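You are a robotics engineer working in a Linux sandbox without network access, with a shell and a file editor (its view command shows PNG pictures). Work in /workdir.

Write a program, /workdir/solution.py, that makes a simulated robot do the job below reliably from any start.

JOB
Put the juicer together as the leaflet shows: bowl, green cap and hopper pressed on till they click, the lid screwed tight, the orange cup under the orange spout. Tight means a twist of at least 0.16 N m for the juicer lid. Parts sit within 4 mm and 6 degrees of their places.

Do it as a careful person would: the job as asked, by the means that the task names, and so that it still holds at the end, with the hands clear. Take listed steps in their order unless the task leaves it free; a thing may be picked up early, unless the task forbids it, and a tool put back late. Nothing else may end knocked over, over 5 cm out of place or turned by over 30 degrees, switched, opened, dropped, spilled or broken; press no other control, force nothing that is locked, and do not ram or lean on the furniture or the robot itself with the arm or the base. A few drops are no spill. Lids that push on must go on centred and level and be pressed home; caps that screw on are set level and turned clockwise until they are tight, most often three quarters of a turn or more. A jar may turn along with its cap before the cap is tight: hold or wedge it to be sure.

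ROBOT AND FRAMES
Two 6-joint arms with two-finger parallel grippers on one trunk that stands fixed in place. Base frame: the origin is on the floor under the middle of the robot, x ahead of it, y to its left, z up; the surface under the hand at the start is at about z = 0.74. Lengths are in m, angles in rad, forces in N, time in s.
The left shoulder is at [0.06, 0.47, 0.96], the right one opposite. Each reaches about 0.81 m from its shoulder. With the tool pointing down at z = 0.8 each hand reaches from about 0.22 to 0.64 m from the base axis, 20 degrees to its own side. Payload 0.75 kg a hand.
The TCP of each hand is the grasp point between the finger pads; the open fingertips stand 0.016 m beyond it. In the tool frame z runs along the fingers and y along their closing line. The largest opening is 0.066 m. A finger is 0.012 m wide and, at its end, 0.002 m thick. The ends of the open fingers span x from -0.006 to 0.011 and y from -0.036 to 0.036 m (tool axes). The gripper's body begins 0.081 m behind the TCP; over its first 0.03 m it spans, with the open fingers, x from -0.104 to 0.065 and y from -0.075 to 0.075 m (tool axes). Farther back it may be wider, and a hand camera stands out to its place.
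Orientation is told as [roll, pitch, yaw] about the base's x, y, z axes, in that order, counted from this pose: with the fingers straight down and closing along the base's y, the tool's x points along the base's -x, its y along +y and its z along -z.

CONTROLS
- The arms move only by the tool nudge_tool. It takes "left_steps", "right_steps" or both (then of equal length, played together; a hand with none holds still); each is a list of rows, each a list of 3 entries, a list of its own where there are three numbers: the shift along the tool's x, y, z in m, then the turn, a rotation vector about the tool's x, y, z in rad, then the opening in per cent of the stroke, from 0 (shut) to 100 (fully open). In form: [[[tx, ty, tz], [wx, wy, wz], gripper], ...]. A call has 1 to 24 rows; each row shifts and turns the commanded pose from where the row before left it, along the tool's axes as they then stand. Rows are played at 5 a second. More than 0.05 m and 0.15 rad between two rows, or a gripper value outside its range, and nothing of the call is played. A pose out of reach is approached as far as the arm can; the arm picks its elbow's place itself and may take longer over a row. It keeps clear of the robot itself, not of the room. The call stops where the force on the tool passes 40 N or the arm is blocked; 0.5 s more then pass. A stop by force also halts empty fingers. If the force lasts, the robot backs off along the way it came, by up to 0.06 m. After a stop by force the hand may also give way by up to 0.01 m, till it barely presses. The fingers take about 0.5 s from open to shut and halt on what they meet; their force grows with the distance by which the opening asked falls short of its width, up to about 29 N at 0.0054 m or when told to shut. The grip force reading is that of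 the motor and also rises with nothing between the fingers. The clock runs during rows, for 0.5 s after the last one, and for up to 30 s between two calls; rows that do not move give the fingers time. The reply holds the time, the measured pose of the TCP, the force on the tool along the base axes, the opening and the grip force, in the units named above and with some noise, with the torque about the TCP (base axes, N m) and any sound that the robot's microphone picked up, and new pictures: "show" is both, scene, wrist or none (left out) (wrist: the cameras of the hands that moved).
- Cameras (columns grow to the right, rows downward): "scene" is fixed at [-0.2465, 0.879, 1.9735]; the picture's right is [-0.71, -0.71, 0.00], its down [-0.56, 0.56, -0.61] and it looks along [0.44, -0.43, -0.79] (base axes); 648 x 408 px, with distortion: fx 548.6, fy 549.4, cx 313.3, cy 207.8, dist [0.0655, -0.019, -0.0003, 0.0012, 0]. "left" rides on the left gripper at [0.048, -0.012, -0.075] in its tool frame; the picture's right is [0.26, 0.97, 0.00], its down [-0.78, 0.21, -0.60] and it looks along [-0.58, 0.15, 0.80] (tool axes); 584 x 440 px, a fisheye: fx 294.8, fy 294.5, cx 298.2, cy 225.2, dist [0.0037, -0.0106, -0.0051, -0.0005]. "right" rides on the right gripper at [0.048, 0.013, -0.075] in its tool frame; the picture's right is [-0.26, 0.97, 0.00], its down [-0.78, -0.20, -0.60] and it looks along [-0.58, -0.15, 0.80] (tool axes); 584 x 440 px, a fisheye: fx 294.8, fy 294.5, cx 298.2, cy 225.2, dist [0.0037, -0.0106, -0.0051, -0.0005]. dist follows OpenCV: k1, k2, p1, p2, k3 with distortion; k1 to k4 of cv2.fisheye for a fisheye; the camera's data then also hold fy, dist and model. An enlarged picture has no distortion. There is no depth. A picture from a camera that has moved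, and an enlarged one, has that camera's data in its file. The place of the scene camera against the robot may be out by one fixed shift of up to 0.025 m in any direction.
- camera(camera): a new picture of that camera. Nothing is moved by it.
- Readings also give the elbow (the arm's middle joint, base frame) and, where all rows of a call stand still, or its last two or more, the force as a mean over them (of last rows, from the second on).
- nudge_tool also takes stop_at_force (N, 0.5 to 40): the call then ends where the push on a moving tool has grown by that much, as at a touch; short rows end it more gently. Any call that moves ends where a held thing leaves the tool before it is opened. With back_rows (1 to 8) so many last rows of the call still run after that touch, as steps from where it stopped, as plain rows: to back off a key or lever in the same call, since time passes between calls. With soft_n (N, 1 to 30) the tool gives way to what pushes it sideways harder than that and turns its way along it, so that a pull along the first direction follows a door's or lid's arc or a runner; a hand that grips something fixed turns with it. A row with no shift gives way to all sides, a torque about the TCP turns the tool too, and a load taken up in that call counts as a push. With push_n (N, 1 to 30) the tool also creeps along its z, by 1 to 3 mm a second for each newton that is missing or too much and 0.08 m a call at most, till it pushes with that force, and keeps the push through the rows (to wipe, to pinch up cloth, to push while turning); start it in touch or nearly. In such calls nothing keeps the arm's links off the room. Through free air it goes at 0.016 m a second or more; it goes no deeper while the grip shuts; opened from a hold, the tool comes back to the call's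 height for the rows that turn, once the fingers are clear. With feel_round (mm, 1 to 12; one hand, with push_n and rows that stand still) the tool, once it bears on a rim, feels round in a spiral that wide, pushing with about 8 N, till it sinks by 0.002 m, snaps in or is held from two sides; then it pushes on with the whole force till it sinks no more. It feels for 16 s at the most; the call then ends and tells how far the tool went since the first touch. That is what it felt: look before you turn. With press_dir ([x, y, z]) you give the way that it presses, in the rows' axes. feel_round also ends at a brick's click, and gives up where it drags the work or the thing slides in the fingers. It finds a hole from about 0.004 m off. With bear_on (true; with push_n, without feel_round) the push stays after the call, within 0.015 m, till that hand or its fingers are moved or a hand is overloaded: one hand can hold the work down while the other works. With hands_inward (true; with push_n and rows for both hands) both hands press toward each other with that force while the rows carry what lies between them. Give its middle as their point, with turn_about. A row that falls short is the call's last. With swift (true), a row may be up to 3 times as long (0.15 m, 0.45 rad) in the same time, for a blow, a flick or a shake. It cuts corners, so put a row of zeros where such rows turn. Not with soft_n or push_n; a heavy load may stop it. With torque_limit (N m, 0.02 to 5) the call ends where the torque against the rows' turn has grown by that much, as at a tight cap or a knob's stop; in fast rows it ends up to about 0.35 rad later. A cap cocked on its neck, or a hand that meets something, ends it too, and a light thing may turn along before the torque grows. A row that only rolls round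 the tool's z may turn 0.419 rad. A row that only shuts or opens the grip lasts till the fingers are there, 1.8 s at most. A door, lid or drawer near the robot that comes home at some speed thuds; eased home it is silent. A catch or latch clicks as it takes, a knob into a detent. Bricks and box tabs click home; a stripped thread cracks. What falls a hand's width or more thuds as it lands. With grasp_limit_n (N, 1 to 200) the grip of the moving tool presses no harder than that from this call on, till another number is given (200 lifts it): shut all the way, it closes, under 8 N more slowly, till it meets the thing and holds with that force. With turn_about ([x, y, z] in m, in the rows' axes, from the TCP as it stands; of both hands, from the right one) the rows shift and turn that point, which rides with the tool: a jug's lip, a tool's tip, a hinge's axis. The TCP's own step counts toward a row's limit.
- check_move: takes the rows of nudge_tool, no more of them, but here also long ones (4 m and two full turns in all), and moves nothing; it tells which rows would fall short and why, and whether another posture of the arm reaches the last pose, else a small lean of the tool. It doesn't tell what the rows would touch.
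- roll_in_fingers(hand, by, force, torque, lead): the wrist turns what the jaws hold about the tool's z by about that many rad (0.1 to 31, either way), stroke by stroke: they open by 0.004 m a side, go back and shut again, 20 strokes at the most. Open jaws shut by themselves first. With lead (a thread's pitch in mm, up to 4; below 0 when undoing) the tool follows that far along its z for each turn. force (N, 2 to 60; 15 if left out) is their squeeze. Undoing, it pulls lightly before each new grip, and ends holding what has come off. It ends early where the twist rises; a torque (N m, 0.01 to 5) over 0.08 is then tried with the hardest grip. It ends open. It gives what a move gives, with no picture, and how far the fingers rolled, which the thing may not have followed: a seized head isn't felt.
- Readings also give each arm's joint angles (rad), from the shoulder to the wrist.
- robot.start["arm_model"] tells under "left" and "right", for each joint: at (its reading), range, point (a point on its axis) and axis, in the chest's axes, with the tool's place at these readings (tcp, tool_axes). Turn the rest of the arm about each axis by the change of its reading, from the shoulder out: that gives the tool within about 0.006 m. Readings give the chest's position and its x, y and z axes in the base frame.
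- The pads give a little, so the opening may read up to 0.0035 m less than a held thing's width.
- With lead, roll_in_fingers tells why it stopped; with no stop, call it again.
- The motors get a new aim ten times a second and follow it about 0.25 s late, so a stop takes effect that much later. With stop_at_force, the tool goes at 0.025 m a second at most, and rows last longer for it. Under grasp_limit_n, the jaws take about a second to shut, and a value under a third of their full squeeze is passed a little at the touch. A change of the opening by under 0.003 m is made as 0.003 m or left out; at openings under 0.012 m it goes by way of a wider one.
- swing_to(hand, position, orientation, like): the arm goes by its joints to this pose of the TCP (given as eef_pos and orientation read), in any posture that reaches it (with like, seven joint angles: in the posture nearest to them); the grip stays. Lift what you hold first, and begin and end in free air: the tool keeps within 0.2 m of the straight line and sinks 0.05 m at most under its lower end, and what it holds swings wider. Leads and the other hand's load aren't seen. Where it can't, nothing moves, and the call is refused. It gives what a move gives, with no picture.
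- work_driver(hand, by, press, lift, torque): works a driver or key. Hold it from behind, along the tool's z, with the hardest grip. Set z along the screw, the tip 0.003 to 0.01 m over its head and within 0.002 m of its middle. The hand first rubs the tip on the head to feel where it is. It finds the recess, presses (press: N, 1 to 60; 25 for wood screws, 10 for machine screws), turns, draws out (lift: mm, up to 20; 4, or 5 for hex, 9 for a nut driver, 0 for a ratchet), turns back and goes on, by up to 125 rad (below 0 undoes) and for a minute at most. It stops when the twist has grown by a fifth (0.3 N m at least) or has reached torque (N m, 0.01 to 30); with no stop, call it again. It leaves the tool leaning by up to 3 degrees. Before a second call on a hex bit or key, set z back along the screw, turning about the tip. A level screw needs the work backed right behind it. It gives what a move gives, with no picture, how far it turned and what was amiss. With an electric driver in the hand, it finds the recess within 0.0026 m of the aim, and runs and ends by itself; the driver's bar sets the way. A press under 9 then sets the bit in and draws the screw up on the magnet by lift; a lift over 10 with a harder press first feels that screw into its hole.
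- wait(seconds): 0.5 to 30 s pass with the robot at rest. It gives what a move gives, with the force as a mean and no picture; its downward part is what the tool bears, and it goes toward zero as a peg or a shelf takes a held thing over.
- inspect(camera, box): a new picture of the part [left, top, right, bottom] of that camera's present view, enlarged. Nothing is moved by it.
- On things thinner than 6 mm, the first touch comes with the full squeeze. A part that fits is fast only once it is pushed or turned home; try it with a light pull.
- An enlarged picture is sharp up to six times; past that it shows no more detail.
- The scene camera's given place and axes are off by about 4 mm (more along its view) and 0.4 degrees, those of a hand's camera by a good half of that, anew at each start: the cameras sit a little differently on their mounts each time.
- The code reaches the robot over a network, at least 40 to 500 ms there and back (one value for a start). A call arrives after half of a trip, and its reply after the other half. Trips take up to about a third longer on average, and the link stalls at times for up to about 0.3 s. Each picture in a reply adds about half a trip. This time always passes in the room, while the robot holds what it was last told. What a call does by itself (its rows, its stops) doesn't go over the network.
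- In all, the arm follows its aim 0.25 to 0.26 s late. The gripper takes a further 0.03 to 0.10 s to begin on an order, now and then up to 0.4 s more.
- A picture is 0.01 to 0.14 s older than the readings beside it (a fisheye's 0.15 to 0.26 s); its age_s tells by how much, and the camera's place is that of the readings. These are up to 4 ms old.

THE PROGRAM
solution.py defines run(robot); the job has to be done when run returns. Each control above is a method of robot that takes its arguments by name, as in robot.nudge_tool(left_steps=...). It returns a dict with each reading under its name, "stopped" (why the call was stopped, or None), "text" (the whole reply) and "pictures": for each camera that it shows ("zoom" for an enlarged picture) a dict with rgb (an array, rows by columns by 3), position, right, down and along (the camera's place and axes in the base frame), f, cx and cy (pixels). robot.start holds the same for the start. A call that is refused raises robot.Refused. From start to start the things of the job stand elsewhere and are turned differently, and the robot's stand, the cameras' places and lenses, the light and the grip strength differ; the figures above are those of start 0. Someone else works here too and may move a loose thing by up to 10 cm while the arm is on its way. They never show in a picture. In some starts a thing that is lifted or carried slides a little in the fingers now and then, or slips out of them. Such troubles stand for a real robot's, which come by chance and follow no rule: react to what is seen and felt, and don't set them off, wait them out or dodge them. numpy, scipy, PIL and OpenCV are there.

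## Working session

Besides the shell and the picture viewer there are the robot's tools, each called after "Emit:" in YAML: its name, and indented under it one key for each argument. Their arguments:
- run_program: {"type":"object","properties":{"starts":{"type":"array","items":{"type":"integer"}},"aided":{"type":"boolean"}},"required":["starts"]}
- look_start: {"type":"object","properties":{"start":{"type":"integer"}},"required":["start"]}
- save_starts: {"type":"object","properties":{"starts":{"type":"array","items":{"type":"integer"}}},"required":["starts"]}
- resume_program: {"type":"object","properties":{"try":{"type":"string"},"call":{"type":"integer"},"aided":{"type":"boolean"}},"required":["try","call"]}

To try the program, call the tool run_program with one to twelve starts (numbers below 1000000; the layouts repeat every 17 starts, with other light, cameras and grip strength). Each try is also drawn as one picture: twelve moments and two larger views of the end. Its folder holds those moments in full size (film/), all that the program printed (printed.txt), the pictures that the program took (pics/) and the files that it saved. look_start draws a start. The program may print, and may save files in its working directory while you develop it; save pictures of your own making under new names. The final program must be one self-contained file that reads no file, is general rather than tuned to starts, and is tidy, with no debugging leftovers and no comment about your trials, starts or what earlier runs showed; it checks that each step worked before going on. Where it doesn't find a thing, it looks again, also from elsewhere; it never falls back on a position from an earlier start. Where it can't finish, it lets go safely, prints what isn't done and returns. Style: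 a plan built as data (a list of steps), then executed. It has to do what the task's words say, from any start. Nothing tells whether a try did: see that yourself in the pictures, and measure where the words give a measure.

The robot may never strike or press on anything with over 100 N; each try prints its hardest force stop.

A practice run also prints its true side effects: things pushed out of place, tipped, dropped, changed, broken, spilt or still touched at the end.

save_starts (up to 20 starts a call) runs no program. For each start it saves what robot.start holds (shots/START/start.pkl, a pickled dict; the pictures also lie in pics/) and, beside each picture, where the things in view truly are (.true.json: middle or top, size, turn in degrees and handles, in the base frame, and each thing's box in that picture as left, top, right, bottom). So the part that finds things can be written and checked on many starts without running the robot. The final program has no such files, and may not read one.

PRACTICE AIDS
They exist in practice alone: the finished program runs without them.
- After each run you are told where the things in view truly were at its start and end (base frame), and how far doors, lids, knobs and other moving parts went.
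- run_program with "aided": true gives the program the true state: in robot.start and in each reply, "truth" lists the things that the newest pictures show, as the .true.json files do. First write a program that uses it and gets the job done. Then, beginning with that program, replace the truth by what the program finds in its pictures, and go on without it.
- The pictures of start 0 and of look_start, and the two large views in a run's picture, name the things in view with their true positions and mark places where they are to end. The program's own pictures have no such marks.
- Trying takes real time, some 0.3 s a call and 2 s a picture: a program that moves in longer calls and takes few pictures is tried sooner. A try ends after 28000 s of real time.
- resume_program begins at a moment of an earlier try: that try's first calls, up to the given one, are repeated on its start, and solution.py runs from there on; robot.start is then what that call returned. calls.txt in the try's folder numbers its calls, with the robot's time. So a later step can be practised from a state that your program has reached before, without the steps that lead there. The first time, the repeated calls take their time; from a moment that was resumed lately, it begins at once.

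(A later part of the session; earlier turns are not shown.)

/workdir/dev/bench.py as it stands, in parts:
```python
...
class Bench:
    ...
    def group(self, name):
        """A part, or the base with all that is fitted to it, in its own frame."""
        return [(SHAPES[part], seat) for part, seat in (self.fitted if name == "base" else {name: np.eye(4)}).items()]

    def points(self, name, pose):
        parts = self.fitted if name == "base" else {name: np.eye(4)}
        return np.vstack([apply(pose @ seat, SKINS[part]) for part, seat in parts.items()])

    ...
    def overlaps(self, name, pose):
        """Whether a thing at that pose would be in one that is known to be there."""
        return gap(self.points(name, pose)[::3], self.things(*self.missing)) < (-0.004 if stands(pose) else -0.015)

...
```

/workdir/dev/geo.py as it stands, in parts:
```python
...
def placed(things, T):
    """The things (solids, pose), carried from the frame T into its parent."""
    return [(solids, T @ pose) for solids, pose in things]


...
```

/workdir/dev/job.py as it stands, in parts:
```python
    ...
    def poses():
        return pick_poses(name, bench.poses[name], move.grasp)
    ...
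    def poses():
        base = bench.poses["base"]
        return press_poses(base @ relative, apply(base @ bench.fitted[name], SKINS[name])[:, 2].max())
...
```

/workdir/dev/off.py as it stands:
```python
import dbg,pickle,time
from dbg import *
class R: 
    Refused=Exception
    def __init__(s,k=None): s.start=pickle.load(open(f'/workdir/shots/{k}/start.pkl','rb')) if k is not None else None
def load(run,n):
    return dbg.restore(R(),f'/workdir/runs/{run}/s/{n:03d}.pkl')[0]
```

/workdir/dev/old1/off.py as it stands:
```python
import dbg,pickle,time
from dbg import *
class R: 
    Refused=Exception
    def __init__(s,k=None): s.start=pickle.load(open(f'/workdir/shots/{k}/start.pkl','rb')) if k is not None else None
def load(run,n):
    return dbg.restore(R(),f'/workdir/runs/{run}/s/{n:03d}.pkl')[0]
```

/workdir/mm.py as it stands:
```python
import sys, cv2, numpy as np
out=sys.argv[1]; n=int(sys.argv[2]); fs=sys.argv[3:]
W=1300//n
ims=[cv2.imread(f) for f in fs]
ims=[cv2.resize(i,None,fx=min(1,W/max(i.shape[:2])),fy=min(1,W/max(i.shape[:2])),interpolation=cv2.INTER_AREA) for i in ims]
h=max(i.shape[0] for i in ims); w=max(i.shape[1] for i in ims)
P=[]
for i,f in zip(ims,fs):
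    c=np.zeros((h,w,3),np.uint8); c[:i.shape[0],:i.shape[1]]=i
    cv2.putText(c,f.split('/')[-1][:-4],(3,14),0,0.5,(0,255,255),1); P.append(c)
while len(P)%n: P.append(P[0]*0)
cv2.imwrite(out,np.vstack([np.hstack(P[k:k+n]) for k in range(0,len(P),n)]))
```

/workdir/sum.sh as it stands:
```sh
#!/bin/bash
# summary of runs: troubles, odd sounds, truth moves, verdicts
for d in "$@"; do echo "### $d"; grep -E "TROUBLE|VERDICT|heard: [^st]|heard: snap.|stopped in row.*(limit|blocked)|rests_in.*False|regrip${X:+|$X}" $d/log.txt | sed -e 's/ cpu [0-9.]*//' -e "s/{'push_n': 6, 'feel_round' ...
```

Emit:
run_program:
  starts: [54,57,58,59,60,61]
  aided: true

```text
start 54: the program ran to its end; ended at 557 s after 396 calls; force stops 1, the hardest at 40 N; side effects: none; picture: runs/049_start54/film.png
truly, at the start (base frame, m): juicer base middle [0.346, 0.349, 0.802], turned -4.0 degrees; juice cup middle [0.363, -0.088, 0.779], turned 126.0 degrees; pulp cup middle [0.238, -0.048, 0.779], turned 116.0 degrees; wiper frame middle [0.433, 0.765, 0.775], turned 45.0 degrees; juicer strainer middle [0.409, 0.091, 0.782], turned 107.0 degrees; juicer auger middle [0.282, 0.175, 0.787], turned -178.0 degrees; food pusher middle [0.383, 0.204, 0.786], turned 29.0 degrees; juicer bowl middle [0.255, 0.634, 0.77], turned 94.0 degrees; drip stop cap middle [0.452, 0.201, 0.751], turned -76.0 degrees; juicer lid middle [0.495, 0.551, 0.792], turned 107.0 degrees; juicer hopper middle [0.567, -0.096, 0.758], turned -133.0 degrees
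truly, at the end (base frame, m): juicer base middle [0.346, 0.348, 0.802], turned -4.0 degrees; juice cup middle [0.463, 0.339, 0.791], turned 37.0 degrees; pulp cup middle [0.228, 0.356, 0.791], turned 96.0 degrees; wiper frame middle [0.346, 0.348, 0.875], turned -22.0 degrees; juicer strainer middle [0.346, 0.348, 0.883], turned 116.0 degrees; juicer auger middle [0.347, 0.349, 0.891], turned -136.0 degrees; food pusher middle [0.346, 0.347, 0.995], turned 41.0 degrees; juicer bowl middle [0.35, 0.36, 0.865], turned -4.0 degrees; drip stop cap middle [0.438, 0.343, 0.874], turned -34.0 degrees; juicer lid middle [0.346, 0.348, 0.938], turned 44.0 degrees; juicer hopper middle [0.346, 0.348, 0.997], turned 14.0 degrees
The juicer is put together.

start 57: the program ran to its end; ended at 667 s after 476 calls; force stops 0; side effects: none; picture: runs/049_start57/film.png
truly, at the start (base frame, m): juicer base middle [0.395, 0.204, 0.802], turned 174.0 degrees; juice cup middle [0.27, -0.086, 0.779], turned 43.0 degrees; pulp cup middle [0.313, -0.241, 0.779], turned -165.0 degrees; wiper frame middle [0.626, 0.701, 0.775], turned 9.0 degrees; juicer strainer middle [0.514, 0.022, 0.782], turned -32.0 degrees; juicer auger middle [0.317, 0.05, 0.787], turned -81.0 degrees; food pusher middle [0.368, -0.105, 0.786], turned -79.0 degrees; juicer bowl middle [0.314, 0.582, 0.77], turned -82.0 degrees; drip stop cap middle [0.452, -0.089, 0.751], turned 68.0 degrees; juicer lid middle [0.568, 0.52, 0.792], turned -121.0 degrees; juicer hopper middle [0.533, -0.192, 0.758], turned -145.0 degrees; juicer leaflet middle [0.743, 0.151, 0.873], turned -98.0 degrees
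truly, at the end (base frame, m): juicer base middle [0.395, 0.204, 0.802], turned 174.0 degrees; juice cup middle [0.279, 0.216, 0.791], turned 142.0 degrees; pulp cup middle [0.514, 0.192, 0.791], turned -111.0 degrees; wiper frame middle [0.394, 0.204, 0.875], turned -134.0 degrees; juicer strainer middle [0.394, 0.205, 0.883], turned 38.0 degrees; juicer auger middle [0.394, 0.206, 0.891], turned -57.0 degrees; food pusher middle [0.394, 0.204, 0.995], turned -59.0 degrees; juicer bowl middle [0.391, 0.193, 0.865], turned 175.0 degrees; drip stop cap middle [0.303, 0.213, 0.874], turned 74.0 degrees; juicer lid middle [0.395, 0.204, 0.938], turned 176.0 degrees; juicer hopper middle [0.395, 0.204, 0.997], turned -105.0 degrees
cap: the cap is not where it was
The juicer is put together.

start 58: the program ran to its end; ended at 881 s after 601 calls; force stops 0; side effects: none; picture: runs/049_start58/film.png
truly, at the start (base frame, m): juicer base middle [0.447, 0.2, 0.802], turned -90.0 degrees; juice cup middle [0.308, -0.043, 0.779], turned -32.0 degrees; pulp cup middle [0.314, -0.181, 0.779], turned 107.0 degrees; wiper frame middle [0.669, 0.512, 0.775], turned -91.0 degrees; juicer strainer middle [0.446, -0.098, 0.782], turned -179.0 degrees; juicer auger middle [0.577, 0.115, 0.787], turned 82.0 degrees; food pusher middle [0.32, 0.15, 0.786], turned -113.0 degrees; juicer bowl middle [0.284, 0.493, 0.77], turned -90.0 degrees; drip stop cap middle [0.389, -0.003, 0.751], turned -92.0 degrees; juicer lid middle [0.494, 0.449, 0.792], turned -87.0 degrees; juicer hopper middle [0.453, -0.314, 0.758], turned 1.0 degrees; juicer leaflet middle [0.736, 0.161, 0.873], turned -92.0 degrees
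truly, at the end (base frame, m): juicer base middle [0.447, 0.2, 0.802], turned -90.0 degrees; juice cup middle [0.308, -0.043, 0.779], turned -32.0 degrees; pulp cup middle [0.314, -0.181, 0.779], turned 107.0 degrees; wiper frame middle [0.669, 0.512, 0.775], turned -91.0 degrees; juicer strainer middle [0.446, -0.098, 0.782], turned -179.0 degrees; juicer auger middle [0.577, 0.115, 0.787], turned 82.0 degrees; food pusher middle [0.32, 0.15, 0.786], turned -113.0 degrees; juicer bowl middle [0.284, 0.493, 0.77], turned -90.0 degrees; drip stop cap middle [0.389, -0.003, 0.751], turned -92.0 degrees; juicer lid middle [0.494, 0.449, 0.792], turned -87.0 degrees; juicer hopper middle [0.453, -0.314, 0.758], turned 1.0 degrees; white bake box lid flap middle [0.407, -0.943, 0.741], turned to 0.0 degrees (shut 90.0, open 0.0); white bake box left lid wing middle [0.311, -1.041, 0.741], turned to 0.0 degrees (shut 90.0, open 0.0); white bake box lid middle [0.407, -1.044, 0.741], turned to 0.0 degrees (shut 90.0, open 0.0); white bake box right lid wing middle [0.503, -1.041, 0.741], turned to 0.0 degrees (shut 90.0, open 0.0); white bake box left back ear middle [0.301, -1.151, 0.741], turned to 0.0 degrees (shut 90.0, open 0.0)
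truly, parts that move: white bake box lid flap turns from 90 (shut) to 0 (open) degrees: 0 at the start, 0 to 0 on the way, 0 at the end; white bake box left lid wing turns from 90 (shut) to 0 (open) degrees: 0 at the start, 0 to 0 on the way, 0 at the end; white bake box lid turns from 90 (shut) to 0 (open) degrees: 0 at the start, 0 to 0 on the way, 0 at the end; white bake box right lid wing turns from 90 (shut) to 0 (open) degrees: 0 at the start, 0 to 0 on the way, 0 at the end; white bake box left back ear turns from 90 (shut) to 0 (open) degrees: 0 at the start, 0 to 0 on the way, 0 at the end
juice cup: not found: auger
juice cup: not found: auger
juice cup: not found: auger
juice cup: not found: auger
juice cup: not found: auger
juice cup: not found: auger
juice cup: not found: auger
juice cup: not found: auger
juice cup: not found: auger
juice cup: not found: auger
Not done (too many troubles): juice cup, pulp cup, bowl, cap, wiper, strainer, auger, lid, hopper, pusher

start 59: the program ran to its end; ended at 607 s after 459 calls; force stops 0; side effects: none; picture: runs/049_start59/film.png
truly, at the start (base frame, m): juicer base middle [0.501, 0.302, 0.802], turned -87.0 degrees; juice cup middle [0.251, 0.063, 0.779], turned -79.0 degrees; pulp cup middle [0.272, -0.089, 0.779], turned 153.0 degrees; wiper frame middle [0.431, 0.851, 0.775], turned -163.0 degrees; juicer strainer middle [0.306, 0.198, 0.782], turned -65.0 degrees; juicer auger middle [0.49, -0.174, 0.787], turned 53.0 degrees; food pusher middle [0.355, 0.014, 0.786], turned 65.0 degrees; juicer bowl middle [0.304, 0.637, 0.77], turned -93.0 degrees; drip stop cap middle [0.646, 0.101, 0.751], turned 43.0 degrees; juicer lid middle [0.549, 0.597, 0.792], turned 96.0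 degrees; juicer hopper middle [0.589, -0.043, 0.758], turned -58.0 degrees; juicer leaflet middle [0.741, 0.356, 0.873], turned -92.0 degrees
truly, at the end (base frame, m): juicer base middle [0.501, 0.301, 0.802], turned -87.0 degrees; juice cup middle [0.509, 0.183, 0.791], turned -142.0 degrees; pulp cup middle [0.496, 0.419, 0.791], turned -161.0 degrees; wiper frame middle [0.501, 0.303, 0.875], turned 123.0 degrees; juicer strainer middle [0.5, 0.301, 0.883], turned -51.0 degrees; juicer auger middle [0.501, 0.301, 0.891], turned 130.0 degrees; food pusher middle [0.503, 0.302, 0.995], turned 93.0 degrees; juicer bowl middle [0.513, 0.299, 0.865], turned -87.0 degrees; drip stop cap middle [0.505, 0.21, 0.874], turned 90.0 degrees; juicer lid middle [0.501, 0.301, 0.938], turned 33.0 degrees; juicer hopper middle [0.501, 0.301, 0.997], turned -41.0 degrees
truly, parts that move: white bake box lid flap turns from 90 (shut) to 0 (open) degrees: 0 at the start, 0 to 0 on the way, 0 at the end; white bake box lid turns from 90 (shut) to 0 (open) degrees: 0 at the start, 0 to 0 on the way, 0 at the end; white bake box left lid wing turns from 90 (shut) to 0 (open) degrees: 0 at the start, 0 to 0 on the way, 0 at the end; white bake box right lid wing turns from 90 (shut) to 0 (open) degrees: 0 at the start, 0 to 0 on the way, 0 at the end
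juice cup: something is in the way of the fingers
The juicer is put together.

start 60: the program ran to its end; ended at 732 s after 512 calls; force stops 0; side effects: none; picture: runs/049_start60/film.png
truly, at the start (base frame, m): juicer base middle [0.482, 0.207, 0.802], turned -88.0 degrees; juice cup middle [0.429, -0.141, 0.779], turned -24.0 degrees; pulp cup middle [0.318, -0.237, 0.779], turned 12.0 degrees; wiper frame middle [0.655, 0.616, 0.775], turned -83.0 degrees; juicer strainer middle [0.597, -0.077, 0.782], turned 6.0 degrees; juicer auger middle [0.396, -0.028, 0.787], turned 140.0 degrees; food pusher middle [0.499, -0.044, 0.786], turned -80.0 degrees; juicer bowl middle [0.363, 0.567, 0.77], turned -86.0 degrees; drip stop cap middle [0.318, 0.058, 0.751], turned -9.0 degrees; juicer lid middle [0.547, 0.459, 0.792], turned -98.0 degrees; juicer hopper middle [0.636, -0.238, 0.758], turned -165.0 degrees
truly, at the end (base frame, m): juicer base middle [0.482, 0.207, 0.802], turned -88.0 degrees; juice cup middle [0.485, 0.089, 0.791], turned -48.0 degrees; pulp cup middle [0.478, 0.325, 0.791], turned 27.0 degrees; wiper frame middle [0.483, 0.206, 0.875], turned -172.0 degrees; juicer strainer middle [0.482, 0.207, 0.883], turned 111.0 degrees; juicer auger middle [0.483, 0.206, 0.891], turned 166.0 degrees; food pusher middle [0.481, 0.208, 0.995], turned -63.0 degrees; juicer bowl middle [0.494, 0.204, 0.865], turned -88.0 degrees; drip stop cap middle [0.485, 0.115, 0.874], turned -37.0 degrees; juicer lid middle [0.482, 0.207, 0.938], turned -159.0 degrees; juicer hopper middle [0.482, 0.207, 0.997], turned -36.0 degrees
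The juicer is put together.

start 61: the program ran to its end; ended at 898 s after 509 calls; force stops 0; side effects: none; picture: runs/049_start61/film.png
truly, at the start (base frame, m): juicer base middle [0.449, 0.167, 0.802], turned -106.0 degrees; juice cup middle [0.467, -0.102, 0.779], turned 90.0 degrees; pulp cup middle [0.32, -0.331, 0.779], turned 162.0 degrees; wiper frame middle [0.497, 0.714, 0.775], turned 44.0 degrees; juicer strainer middle [0.619, -0.13, 0.782], turned -174.0 degrees; juicer auger middle [0.29, -0.116, 0.787], turned 95.0 degrees; food pusher middle [0.278, 0.141, 0.786], turned 173.0 degrees; juicer bowl middle [0.303, 0.503, 0.77], turned -89.0 degrees; drip stop cap middle [0.41, -0.228, 0.751], turned 170.0 degrees; juicer lid middle [0.484, 0.429, 0.792], turned 170.0 degrees; juicer hopper middle [0.542, -0.304, 0.758], turned 2.0 degrees
truly, at the end (base frame, m): juicer base middle [0.449, 0.167, 0.802], turned -106.0 degrees; juice cup middle [0.416, 0.055, 0.791], turned 72.0 degrees; pulp cup middle [0.483, 0.28, 0.791], turned 176.0 degrees; wiper frame middle [0.448, 0.169, 0.875], turned -19.0 degrees; juicer strainer middle [0.45, 0.168, 0.883], turned -103.0 degrees; juicer auger middle [0.449, 0.166, 0.891], turned 123.0 degrees; food pusher middle [0.449, 0.167, 0.995], turned -145.0 degrees; juicer bowl middle [0.459, 0.161, 0.865], turned -106.0 degrees; drip stop cap middle [0.423, 0.079, 0.874], turned -175.0 degrees; juicer lid middle [0.449, 0.167, 0.938], turned 108.0 degrees; juicer hopper middle [0.449, 0.167, 0.997], turned 102.0 degrees
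The juicer is put together.
```

```bash
cd /workdir/runs; W=220 ../sum.sh 049_* | uniq -c | cut -c5-| head -40; grep -E "auger|scan" 049_start58/log.txt | head -40 | cut -c1-170; ls 049_start58/o | grep auger | head -20 | tr '\n' ' '
```

```text
  1 ### 049_start54
  1    [131 t=175.3] {'push_n': 21} heard: snap | stopped in row 4 (left hand): the force on the tool passed its limit at 40 N (the readings are from after the stop); the commanded pose is now the measured one [-0.9, 0.0, 1.
  1 VERDICT OK [] snaps 3 t 556.5 
  1 ### 049_start57
  1 !! cap the cap is not where it was
  1   rests_in [423 t=592.9] False 0.5 REL hopper est [ 0.2 -1.6 10.9] true [-0.  -1.  10.8] tilt 0
  1 VERDICT OK [] snaps 3 t 667.0 
  1 ### 049_start58
  1      10 !! juice cup not found: auger
  1 VERDICT FAIL ['juice cup [-139.  -124.9  -12. ] tilt 0', 'pulp cup [-133.  -499.1  -12. ] tilt 0', 'bowl [-175.5  296.   -95.2] tilt 0', 'cap [ -58. -111. -123.] tilt 0', 'wiper [ 222.   312.  -100.3] tilt 0', 'strainer 
  1 ### 049_start59
  1 !! juice cup something is in the way of the fingers
  1   rests_in [129 t=170.1] False 2.7 REL pulp cup est [ 3.2 -1.7  4.7] true [ 2.  -0.9  2. ] tilt 3
  1   rests_in [221 t=278.4] False 0.4 REL cap est [ 0.3 -1.8  7.4] true [ 1.  -1.1  8. ] tilt 1
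  1 VERDICT OK [] snaps 3 t 606.5 
  1 ### 049_start60
  1    [363 t=495.8] {'push_n': 6, 'torque_limit': 0.3} heard: pop
  1 VERDICT OK [] snaps 4 t 731.8 
  1 ### 049_start61
  1 VERDICT OK [] snaps 3 t 897.2 
   [15] seek auger 0.47 n=316 d=[13.4  4.  -5.3] [-0.1 -0.  -0. ]
   [16] seek auger 0.43 n=316 d=[27.2 26.3 -3.3] [-0.  -0.1  0. ]
  seek [16 t=10.4] cpu 0.7 auger False merit 0.33 score 0.47 share 1.00
  scan [20 t=10.4] cpu 13.9 missing ['auger'] base [8, 12] 0d bowl [7, 13] 0d lid [8, 14] wipe [7, 14] stra [9, 12] hopp [7, 13] juic [5, 10] cap [9, 12] push [6, 11] pul
   [24] review auger 0.58 n=202 d=[ 2.1 -0.3 -4.2] [-0.1  0.  -0. ]
   [26] seek auger 0.47 n=316 d=[ 7.1  1.3 -6.5] [-0.2  0.  -0. ]
   [27] seek auger 0.44 n=317 d=[20.  22.9 -3.7] [-0.1 -0.1  0. ]
  seek [27 t=29.7] cpu 0.6 auger False merit 0.33 score 0.47 share 1.00
  scan [27 t=29.7] cpu 0.7 missing ['auger'] base [1, 1] 0d bowl [0, 2] 0d lid [1, 2] wipe [-1, 2] stra [1, 0] hopp [0, 1] juic [-2, -2] cap [1, 0] push [-2, -1] pulp [-2
   [31] seek auger 0.58 n=438 d=[-3.8 -5.8 -2.7] [-0.3 -0.2 -0. ]
  seek [31 t=33.9] cpu 0.5 auger False merit 0.00 score 0.00 share 0.00
  scan [31 t=33.9] cpu 0.7 missing ['auger'] base [1, 1] 0d bowl [0, 2] 0d lid [1, 2] wipe [-1, 2] stra [1, 0] hopp [0, 1] juic [-2, -2] cap [1, 0] push [-2, -1] pulp [-2
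   [34] seek auger 0.48 n=316 d=[ 7.3  1.4 -6.6] [-0.2  0.  -0. ]
   [35] seek auger 0.45 n=316 d=[28.7 15.6 -4.4] [-0.1 -0.1 -0. ]
  seek [35 t=40.0] cpu 0.7 auger False merit 0.34 score 0.48 share 1.00
  scan [35 t=40.0] cpu 0.8 missing ['auger'] base [1, 1] 0d bowl [0, 2] 0d lid [1, 2] wipe [-1, 2] stra [1, 0] hopp [0, 1] juic [-2, -2] cap [1, 0] push [-2, -1] pulp [-2
   [39] seek auger 0.56 n=433 d=[-5.  -5.7 -3.1] [-0.2 -0.1 -0. ]
  seek [39 t=45.9] cpu 0.5 auger False merit 0.00 score 0.00 share 0.00
  scan [39 t=45.9] cpu 0.7 missing ['auger'] base [1, 1] 0d bowl [0, 2] 0d lid [1, 2] wipe [-1, 2] stra [1, 0] hopp [0, 1] juic [-2, -2] cap [1, 0] push [-2, -1] pulp [-2
   [43] seek auger 0.57 n=377 d=[-2.5 -9.  -3.3] [-0.5  0.  -0.3]
   [44] seek auger 0.11 n=253 d=[ 17.4 -21.7  -0.9] [ 0.  -0.4 -0.2]
   [45] seek auger 0.54 n=388 d=[  3.9 -33.6  -2.9] [-0.6 -0.1 -1.2]
  seek [45 t=48.9] cpu 1.1 auger False merit 0.27 score 0.57 share 1.00
  scan [45 t=48.9] cpu 1.2 missing ['auger'] base [1, 1] 0d bowl [0, 2] 0d lid [1, 2] wipe [-1, 2] stra [1, 0] hopp [0, 1] juic [-2, -2] cap [1, 0] push [-2, -1] pulp [-2
   [49] seek auger 0.58 n=441 d=[-3.3 -0.2 -3.3] [-0.1  0.  -0. ]
  seek [49 t=52.7] cpu 0.5 auger False merit 0.00 score 0.00 share 0.00
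  scan [49 t=52.7] cpu 0.7 missing ['auger'] base [1, 1] 0d bowl [0, 2] 0d lid [1, 2] wipe [-1, 2] stra [1, 0] hopp [0, 1] juic [-2, -2] cap [1, 0] push [-2, -1] pulp [-2
   [54] seek auger 0.58 n=349 d=[ 2.9  3.7 -4.2] [ 0.1 -0.3  0.1]
   [55] seek auger 0.09 n=149 d=[12.9 -2.2 -1.4] [ 0.2 -0.2  1.5]
  seek [55 t=64.1] cpu 0.9 auger False merit 0.15 score 0.58 share 1.00
  scan [55 t=64.1] cpu 1.0 missing ['auger'] base [1, 1] 0d bowl [0, 2] 0d lid [1, 2] wipe [-1, 2] stra [1, 0] hopp [0, 1] juic [-2, -2] cap [1, 0] push [-2, -1] pulp [-2
   [60] seek auger 0.56 n=432 d=[-3.1 -6.  -1.5] [-0.4 -0.4 -0. ]
  seek [60 t=76.0] cpu 0.4 auger False merit 0.00 score 0.00 share 0.00
  scan [60 t=76.0] cpu 0.6 missing ['auger'] base [1, 1] 0d bowl [0, 2] 0d lid [1, 2] wipe [-1, 2] stra [1, 0] hopp [0, 1] juic [-2, -2] cap [1, 0] push [-2, -1] pulp [-2
   [64] seek auger 0.18 n=173 d=[-4.7 -2.8 -0.5] [-0.  -0.2  0.2]
  seek [64 t=80.8] cpu 0.5 auger False merit 0.00 score 0.00 share 0.00
  scan [64 t=80.8] cpu 0.6 missing ['auger'] base [1, 1] 0d bowl [0, 2] 0d lid [0, 2] wipe [-1, 2] stra [1, 0] hopp [0, 1] juic [-2, -2] cap [1, 0] push [-2, -1] pulp [-2
  seek [68 t=91.6] cpu 0.1 auger False merit 0.00 score 0.00 share 0.00
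  scan [68 t=91.6] cpu 0.2 missing ['auger'] base [1, 1] 0d bowl [0, 2] 0d lid [0, 2] wipe [-1, 2] stra [1, 0] hopp [0, 1] juic [-2, -2] cap [1, 0] push [-2, -1] pulp [-2
   [72] seek auger 0.54 n=341 d=[ 3.2  2.7 -2. ] [ 0.1 -0.3  0.2]
015_seek_auger.jpg 016_seek_auger.jpg 016_seek_auger.pkl 024_review_auger3.jpg 026_seek_auger.jpg 027_seek_auger.jpg 027_seek_auger.pkl 031_seek_auger.jpg 034_seek_auger.jpg 035_seek_auger.jpg 035_seek_auger.pkl 039_seek_auger.jpg 043_seek_auger.jpg 044_seek_auger.jpg 044_seek_auger.pkl 045_seek_auger.jpg 049_seek_auger.jpg 054_seek_auger.jpg 055_seek_auger.jpg 055_seek_auger.pkl 
```

```bash
cd /workdir/runs/049_start58/o; python /workdir/mm.py /workdir/v/a.png 4 015_seek_auger.jpg 031_seek_auger.jpg 043_seek_auger.jpg 054_seek_auger.jpg; cat /workdir/dev/vis.py
```

```text
from parts import *


# -------------------------------------------------------------------- vision

def adjoint(T):
    """Carries small motions (shift, turn) from the frame T into its parent."""
    R, p = T[:3, :3], T[:3, 3]
    return np.block([[R, np.cross(p, R.T).T], [np.zeros((3, 3)), R]])


def doubt(T, shift, tilt):
    """The covariance of a pose that is unsure by so much along and about its own axes."""
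    A = adjoint(T) * np.r_[np.ones(3) * shift, np.ones(3) * tilt]
    return A @ A.T + 1e-12 * np.eye(6)


def carried(cov, T):
    """A covariance of small motions, carried from the frame T into its parent."""
    return adjoint(T) @ cov @ adjoint(T).T


def moved(T, twist):
    """The pose T after a small motion that is given in its parent frame."""
    own = adjoint(inv(T)) @ twist
    return T @ frame(own[:3], own[3:])


def difference(T, origin):
    """The small motion, in the parent frame, that takes origin to T."""
    own = inv(origin) @ T
    return adjoint(origin) @ np.r_[own[:3, 3], rotvec(own)]


def camera_pose(picture):
    u, _, v = np.linalg.svd(np.array([picture["right"], picture["down"], picture["along"]]).T)
    T = frame(picture["position"])
    T[:3, :3] = u @ v
    return T


class View:
    """An undistorted picture, as brightness and two colour contrasts on a log scale."""

    def __init__(self, picture, scale):
        self.f = picture["f"] * scale
        self.centre = (np.array([picture["cx"], picture["cy"]]) + 0.5) * scale - 0.5
        self.rgb = cv2.resize(picture["rgb"], None, fx=scale, fy=scale, interpolation=cv2.INTER_AREA)
        rgb = cv2.GaussianBlur(self.rgb.astype(np.float32), (0, 0), 0.8)
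        r, g, b = np.log(rgb + 0.2 * np.percentile(rgb, 75) + 3).transpose(2, 0, 1)
        self.colour = np.dstack([(r + g + b) / 3, 2 * (r - b), 2.5 * (g - (r + b) / 2)]).astype(np.float32)
        self.size = np.array(self.colour.shape[1::-1])

    def project(self, points):
        return points[..., :2] / np.maximum(points[..., 2:], 1e-3) * self.f + self.centre

    def shows(self, pixels):
        return ((pixels > 2) & (pixels < self.size - 3)).all(-1)

    @cached_property
    def edge_maps(self):
        """Edge strength in eight directions, at half size, for each width of blur."""
        small = cv2.GaussianBlur(self.colour, (0, 0), 0.9)[::2, ::2]
        gx, gy = (cv2.Sobel(small, -1, *d) / 8 for d in ((1, 0), (0, 1)))
        strength = [np.linalg.norm(gx * np.cos(a) + gy * np.sin(a), axis=2) for a in np.arange(8) * np.pi / 8]
        maps = {blur: [] for blur in BLURS}
        for k in range(8):
            g = np.maximum(strength[k] - 1.5 * strength[k - 4], 0).astype(np.float32) ** 2
            g /= g + 0.025 ** 2
            for blur in BLURS:
                peak = cv2.GaussianBlur(g, (0, 0), blur / 2) - cv2.GaussianBlur(g, (0, 0), 4 + blur)
                maps[blur].append(np.pad(peak, 1))
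        return {blur: np.array(m) for blur, m in maps.items()}

    def edges_across(self, pixels, normals, reach):
        """Offsets and strengths of the picture's edges along each normal."""
        d = np.arange(-reach - 1, reach + 1.01, 0.5)
        line = pixels[:, None] + normals[:, None] * d[:, None]
        colour = sum(cv2.remap(self.colour, (line + normals[:, None, ::-1] * (s, -s)).astype(np.float32), None,
                               cv2.INTER_LINEAR, borderMode=cv2.BORDER_REPLICATE) for s in (-1.3, 0, 1.3)) / 3
        g = np.linalg.norm(colour[:, 2:] - colour[:, :-2], axis=2)
        a, b, c = g[:, :-2], g[:, 1:-1], g[:, 2:]
        peak = (b > a) & (b >= c)
        offsets = d[2:-2] + 0.25 * peak * (a - c) / np.minimum(a - 2 * b + c, -1e-9)
        return offsets, peak * b ** 3 / (b ** 3 + 0.035 ** 3)


BLURS = (7, 3.5, 1.8)

# A fit's score is the share of its outline that lies on edges of the picture.
FAIR, GOOD, CLEAR = 0.34, 0.46, 0.6
Fit = namedtuple("Fit", "pose cov score count")


def outline(view, things, T, blockers):
    """The visible edge points of things at the camera-frame pose T: pixels, normals, rates of change, clearness."""
    points, tangents = [], []
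    things = placed(things, T)
    for solids, pose in things:
        spacing = max(4 * pose[2, 3] / view.f, 0.0006)
        for solid in solids:
            p, t = solid.edges(inv(pose)[:3, 3], spacing)
            points.append(apply(pose, p))
            tangents.append(t @ pose[:3, :3].T)
    points, tangents = np.vstack(points), np.vstack(tangents)
    keep = view.shows(view.project(points)) & (points[:, 2] > 0.02)
    clear = clearness(np.zeros(3), points[keep], things + list(blockers))
    points, tangents, clear = points[keep][clear > 0], tangents[keep][clear > 0], clear[clear > 0]
    pixels = view.project(points)
    normals = unit(view.project(points + 1e-4 * tangents) - pixels)[:, ::-1] * (1, -1)
    by_point = np.zeros((len(points), 2, 3))
    by_point[:, 0, 0] = by_point[:, 1, 1] = 1
    by_point[:, :, 2] = -points[:, :2] / points[:, 2:]
    by_point *= view.f / points[:, 2, None, None]
    return pixels, normals, np.concatenate([by_point, np.cross(points[:, None], by_point)], 2), clear


def search(view, things, T, cov, blockers, keep):
    """A few likely poses within the doubt cov, found by a swarm that narrows step by step, and the doubt left."""
    pixels, normals, rates, clear = outline(view, things, T, blockers)
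    if len(pixels) < 20:
        return [], cov
    rng = np.random.default_rng(0)
    some = np.argsort(rng.random(len(pixels)) / clear)[:220]
    pixels, normals, rates = pixels[some], normals[some], rates[some]
    root = np.linalg.cholesky(cov)
    _, spread, axes = np.linalg.svd(np.einsum("ni,nij->nj", normals, rates) @ root, full_matrices=False)
    spread, basis = spread / np.sqrt(len(pixels)) + 1e-9, root @ axes.T
    shifts = (rates @ basis).astype(np.float32).reshape(-1, 6) / 2
    bins = np.round(np.arctan2(normals[:, 1], normals[:, 0]) / (np.pi / 8)).astype(int) % 8
    swarm = rng.normal(size=(int(np.clip(3 * spread[0] * spread[1], 600, 12000)), 6)) * [1.4, 1.4, 1, 1, 1, 1]
    for blur in np.repeat([b for b in BLURS if b < 2 * spread[0] or b == BLURS[-1]], 3):
        maps = view.edge_maps[blur]
        at = ((swarm.astype(np.float32) @ shifts.T).reshape(len(swarm), -1, 2) + (pixels / 2 + 1.5)).astype(int)
        score = maps[bins, at[..., 1].clip(0, maps.shape[1] - 1), at[..., 0].clip(0, maps.shape[2] - 1)].mean(1)
        order = np.argsort(-score * np.exp(-0.008 * (swarm ** 2).sum(1)))[:400]
        best = swarm[order]
        apart = np.linalg.norm((best[:, None] - best) * spread, axis=2)
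        best = best[np.tril(apart < 1.5 * blur, -1).sum(1) < 6][:60]
        jitter = np.minimum(0.6 * blur / spread, 0.6) * rng.normal(size=(20, len(best), 6))
        swarm = np.vstack([best, (best + jitter).reshape(-1, 6)])
    picked = []
    for z in best:
        if len(picked) < keep and all(np.linalg.norm((z - other) * spread) > 2.5 for other in picked):
            picked.append(z)
    return [moved(T, basis @ z) for z in picked], basis / (1 + (spread / 8) ** 2) @ basis.T


def refine(view, things, T, prior, cov, blockers):
    """Draws the outline on to the nearest edges of the picture."""
    firm = np.linalg.inv(cov)
    for widths in ((3, 2.5, 2, 1.5), (1.5, 1.2, 1, 1, 0.9, 0.9)):
        pixels, normals, rates, clear = outline(view, things, T, blockers)
        if len(pixels) < 20:
            return Fit(prior, cov, 0.0, 0)
        J = np.einsum("ni,nij->nj", normals, rates)
        offsets, strengths = view.edges_across(pixels, normals, int(3 * widths[0]))
        away, twist = difference(T, prior), np.zeros(6)
        for width in widths:
            pull = strengths * np.exp(-0.5 * ((offsets - (J @ twist)[:, None]) / width) ** 2)
            total = pull.sum(1) + 1e-9
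            weight = total / (total + 0.25) * min(0.5, 100 / len(J))
            information = J.T @ (J * weight[:, None]) + firm
            twist = np.linalg.solve(information, J.T @ (weight * (pull * offsets).sum(1) / total) - firm @ away)
        T = moved(T, twist)
    away = difference(T, prior)
    return Fit(T, np.linalg.inv(information), np.average(pull.max(1), weights=clear) - 0.002 * away @ firm @ away, len(J))


def fit(view, things, prior, cov, blockers=()):
    """The camera-frame pose at which the things' edges best match the picture."""
    rough, left = search(view, things, prior, cov, blockers, 3)
    starts = rough[:1] + [T for start in rough for T in search(view, things, start, left, blockers, 1)[0]]
    fits = [refine(view, things, T, prior, cov, blockers) for T in starts]
    return max(fits, key=lambda f: f.score, default=Fit(prior, cov, 0.0, 0))
```

View /workdir/v/a.png

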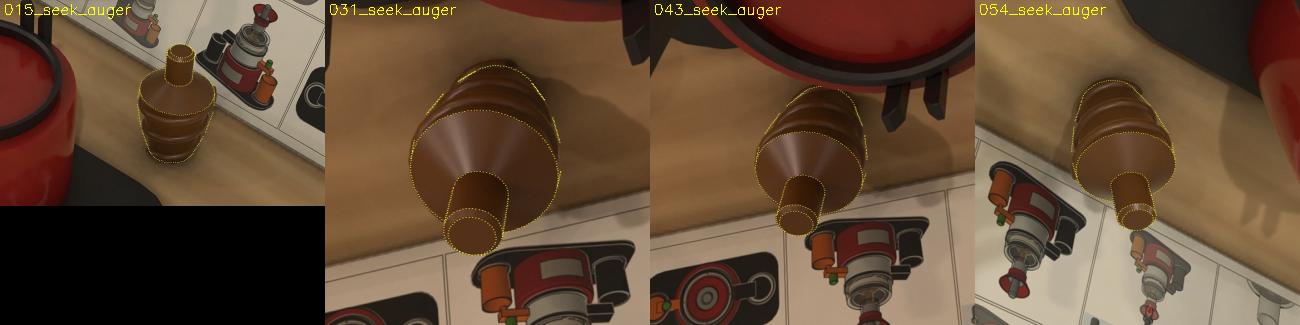

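```bash
cd /workdir/runs; grep -E "scan \[(20|27|45)" 049_start58/log.txt | cut -c60-330; sed -n '/\[40\]/,/scan \[45/p' 049_start58/log.txt | cut -c1-150; ls 049_start58/s | head -5; cd ../dev; python - <<'E'
from off import *
import os
n=sorted(int(f[:-4]) for f in os.listdir('/workdir/runs/049_start58/s'))[1]
b=load('049_start58',n); P=b.poses['auger']; print(n,P[:3,3]*1000,b.missing,b.overlaps('auger',P),{k:round(1000*gap(b.points('auger',P)[::3],placed(b.group(k),T))) for k,T in b.poses.items()})
E
```

```text
0d bowl [7, 13] 0d lid [8, 14] wipe [7, 14] stra [9, 12] hopp [7, 13] juic [5, 10] cap [9, 12] push [6, 11] pulp [5, 12] auge [12, 17]
 bowl [0, 2] 0d lid [1, 2] wipe [-1, 2] stra [1, 0] hopp [0, 1] juic [-2, -2] cap [1, 0] push [-2, -1] pulp [-2, 1] leaf [2, 1] 0d auge [7, 7]
 bowl [0, 2] 0d lid [1, 2] wipe [-1, 2] stra [1, 0] hopp [0, 1] juic [-2, -2] cap [1, 0] push [-2, -1] pulp [-2, 1] leaf [2, 1] 0d auge [5, 2]
0d bowl [0, 2] 0d lid [0, 2] wipe [-1, 2] stra [1, 0] hopp [0, 1] juic [-2, -2] cap [1, 0] push [-2, -1] pulp [-2, 1] leaf [2, 1] 0d auge [6, 7]
0d bowl [0, 2] 0d lid [0, 2] wipe [-1, 2] stra [1, 0] hopp [0, 1] juic [-2, -2] cap [1, 0] push [-2, -1] pulp [-2, 1] leaf [2, 1] 0d auge [6, 7]
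0d bowl [0, 2] 0d lid [0, 2] wipe [-1, 2] stra [1, 0] hopp [0, 1] juic [-2, -2] cap [1, 0] push [-2, -1] pulp [-2, 1] leaf [2, 1] 0d auge [7, 7]
0d bowl [0, 2] 0d lid [0, 2] wipe [-1, 2] stra [1, 0] hopp [0, 1] juic [-2, -2] cap [1, 0] push [-2, -1] pulp [-2, 1] leaf [2, 1] 0d auge [6, 7]
0d bowl [0, 2] 0d lid [0, 2] wipe [-1, 2] stra [1, 0] hopp [0, 1] juic [-2, -2] cap [1, 0] push [-2, -1] pulp [-2, 1] leaf [2, 1] 0d auge [6, 7]
0d bowl [0, 2] 0d lid [0, 2] wipe [-1, 2] stra [1, 0] hopp [0, 1] juic [-3, -2] cap [1, 0] push [-1, -1] pulp [-2, 1] leaf [2, 1] 0d auge [5, 2]
0d bowl [0, 2] 0d lid [0, 2] wipe [-1, 2] stra [1, 0] hopp [0, 1] juic [-3, -2] cap [1, 0] push [-1, -1] pulp [-2, 1] leaf [2, 1] 0d auge [2, 9]
000.pkl
080.pkl
139.pkl
197.pkl
257.pkl
80 [581.4 113.  740. ] ['auger'] False {'base': 30, 'bowl': 40, 'lid': 40, 'wiper': 40, 'strainer': 40, 'hopper': 40, 'juice cup': 40, 'cap': 40, 'pusher': 40, 'pulp cup': 40, 'leaflet': 37, 'auger': 0}
```

```bash
cd /workdir/runs; grep -B12 -A1 "TROUBLE" 049_start59/log.txt | cut -c1-130,190-260; grep -B5 -A8 "TROUBLE" 049_start57/log.txt | cut -c1-160; grep -B12 -A1 "not in the" 046_start56/log.txt | grep stop_at | cut -c1-60,170-260
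```

```text
  scan [53 t=76.2] cpu 6.0 missing [] base [-1, -2] -0d lid [2, -1] wipe [2, 0] stra [2, 1] hopp [0, -2] juic [0, -1] cap [-2, -2]owl [2, 4] -1d
== juice cup call 53 t=76.2
  plan_route [53 t=76.2] cpu 0.1 left cost 0.04 direct True tilt 0 target [505.8 181.8 752. ] 0
   [55] sight juice cup 0.86 n=310 d=[-4.4 -5.9 -3.1] [-0.2  0.5  0. ]
   [56] review strainer 0.80 n=257 d=[-2.1 -2.   0.6] [-0.1  0.  -0. ]
   [56] review pusher 0.80 n=216 d=[-2.5 -1.   0.6] [ 0.   0.1 -0. ]
   [56] review pulp cup 0.90 n=242 d=[ 1.1 -0.5 -2.1] [-0.1  0.  -0. ]
   [58] sight juice cup 0.88 n=486 d=[ 0.3 -0.8  0.3] [ 0.2 -0.3 -0.1]
   [60 t=93.0] {'stop_at_force': 12} stopped in row 2 (left hand): the force on the tool changed by as much as was asked; the commtool got [0.5, -0.9, 3.0]
   [61 t=94.7] {'stop_at_force': 16} stopped in row 2 (left hand): the force on the tool changed by as much as was asked; the commtool got [0.1, -0.3, 4.2]
   [62 t=96.6] {'stop_at_force': 20} stopped in row 2 (left hand): the force on the tool changed by as much as was asked; the commtool got [-2.2, 4.1, -0.3]
   [63 t=98.4] {'stop_at_force': 24} stopped in row 2 (left hand): the force on the tool changed by as much as was asked; the commtool got [0.7, -1.4, 2.2]
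!! TROUBLE juice cup something is in the way of the fingers
  recover [64 t=99.4] cpu 0.0 
   [174] sight cap 0.90 n=199 d=[ 1.1 -0.6  1.6] [-0.3 -0.1  0. ]
   [175] review auger 0.64 n=210 d=[-0.4 -1.5 -3.4] [ 0.1  0.  -0. ]
   [175] review pusher 0.81 n=235 d=[-0.8  1.   0.2] [0.  0.1 0. ]
   TRUTH cap [0.283, -0.045, 0.751] -> [0.341, -0.022, 0.751] yaw 54.0->58.0 tilt 0
   [178] sight cap 0.02 n=184 d=[ 8.6 12.5  0.5] [ 0.6 -0.6 -0.4]
!! TROUBLE cap the cap is not where it was
  recover [178 t=251.8] cpu 0.0 
== cap call 178 t=251.8
   [181] seek cap 0.00 n=0 d=[0. 0. 0.] [0. 0. 0.]
   [182] seek cap 0.87 n=42 d=[-4.7  5.5 -0.8] [ 0.  0. -0.]
  seek [182 t=256.8] cpu 0.5 cap False merit 0.25 score 0.87 share 0.40
  scan [182 t=256.8] cpu 0.7 missing ['cap'] cap [-1, 1]
   [184] sight pusher 0.74 n=478 d=[-1.9 -3.6  0.7] [-0.3  0.2 -0.4]
   [186] seek cap 0.83 n=201 d=[2.6 1.4 1.6] [ 0.2 -0.2 -0.1]
   [82 t=135.2] {'stop_at_force': 12} stopped in row 3 (left as far along as the tool got [0.2, 2.4, 3.4]
   [83 t=137.3] {'stop_at_force': 16} stopped in row 2 (left as far along as the tool got [-1.7, 3.3, 3.0]
```

```bash
cd /workdir/runs; cat 04[1269]_*/log.txt | grep -c "  pick "; grep -H "stop_at_force" 04[1269]_*/log.txt | sed -E 's/\/log.txt: *\[([0-9]+) t=[0-9.]*\] \{.stop_at_force.: ([0-9]+)\} stopped in row ([0-9]+) \(([a-z]+).*got / \1 F\2 row\3 \4 /' | cut -c1-70
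```

```text
258
041_start32 324 F12 row1 right [-0.6, -0.5, -0.3]
042_start43 380 F12 row2 right [8.1, 5.9, 0.2]
042_start43 651 F12 row5 left [0.8, -1.2, -0.1]
046_start51 223 F12 row2 left [2.9, -1.1, 0.7]
046_start52 159 F12 row4 left [1.4, -3.8, 0.1]
046_start54 197 F12 row1 left [0.2, 0.2, 0.0]
046_start54 258 F12 row1 left [-0.5, 2.1, -0.9]
046_start54 320 F12 row1 left [0.0, 0.9, 0.7]
046_start55 244 F12 row2 left [8.2, -6.3, -1.0]
046_start56 82 F12 row3 left [0.2, 2.4, 3.4]
046_start56 83 F16 row2 left [-1.7, 3.3, 3.0]
049_start57 449 F12 row4 left [2.0, -4.1, -0.6]
049_start59 60 F12 row2 left [0.5, -0.9, 3.0]
049_start59 61 F16 row2 left [0.1, -0.3, 4.2]
049_start59 62 F20 row2 left [-2.2, 4.1, -0.3]
049_start59 63 F24 row2 left [0.7, -1.4, 2.2]
049_start59 200 F12 row3 left [6.9, -5.8, -1.4]
049_start59 395 F12 row4 left [9.2, -8.6, -3.6]
049_start60 486 F12 row4 left [5.8, -7.5, -0.7]
049_start61 445 F12 row1 left [4.4, -6.6, -0.4]
```

```bash
cd /workdir/runs; grep -A16 "TROUBLE" 049_start59/log.txt | cut -c1-150; grep calibrate 049_start59/log.txt;  python /workdir/mm.py /workdir/v/a.png 3 049_start59/o/058_sight_juicecup.jpg $(ls 049_start59/o/06[5-9]_sight_juicecup.jpg 049_start59/o/07*_juicecup.jpg | head -3 | tail -2)
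```

```text
!! TROUBLE juice cup something is in the way of the fingers
  recover [64 t=99.4] cpu 0.0 
== juice cup call 64 t=99.4
  plan_route [64 t=99.4] cpu 0.1 left cost 0.04 direct True tilt 0 target [505.8 181.8 752. ] 0
   [66] sight juice cup 0.88 n=377 d=[ 1.4 -1.5  0.2] [0.1 0.1 0. ]
   [67] review strainer 0.80 n=274 d=[-1.7 -1.6  0.1] [-0.1  0.  -0. ]
   [67] review pusher 0.80 n=216 d=[-2.5 -1.   0.7] [ 0.   0.1 -0. ]
   [67] review pulp cup 0.91 n=242 d=[ 1.  -0.5 -2. ] [-0.1  0.  -0. ]
   [71] sight juice cup 0.88 n=485 d=[-0.  -0.3 -0.2] [-0.1 -0.2  0. ]
   [79] check_hold juice cup 0.83 n=456 d=[-0.4 -0.2  0.1] [-0.1 -0.  -0. ]
  pick [79 t=114.5] cpu 1.2 w 0.0575 f 33.2
== juice cup call 79 t=114.5
  plan_route [79 t=114.5] cpu 0.0 left cost 0.01 direct True tilt 0 target [505.8 181.8 752. ] 0
  vantage [79 t=114.5] cpu 0.0 0.29 shift [0. 0.]
   [81] check_hold juice cup 0.79 n=455 d=[ 0.2  0.3 -0. ] [ 0.5  1.4 -0. ]
   [82] sight base 0.82 n=997 d=[-6.9  0.8  1.5] [ 0.4  0.3 -0.5]
   [85] check_hold juice cup 0.79 n=459 d=[-0.  -0.2  0. ] [-0.2 -0.   0. ]
   [24] calibrate tips 0.58 n=309 d=[-0.2  1.2  3.3] [-0.  -0.  -0.1]
   [298] calibrate tips 0.61 n=323 d=[-0.1  3.   0.8] [ 0.1 -0.   0. ]
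```

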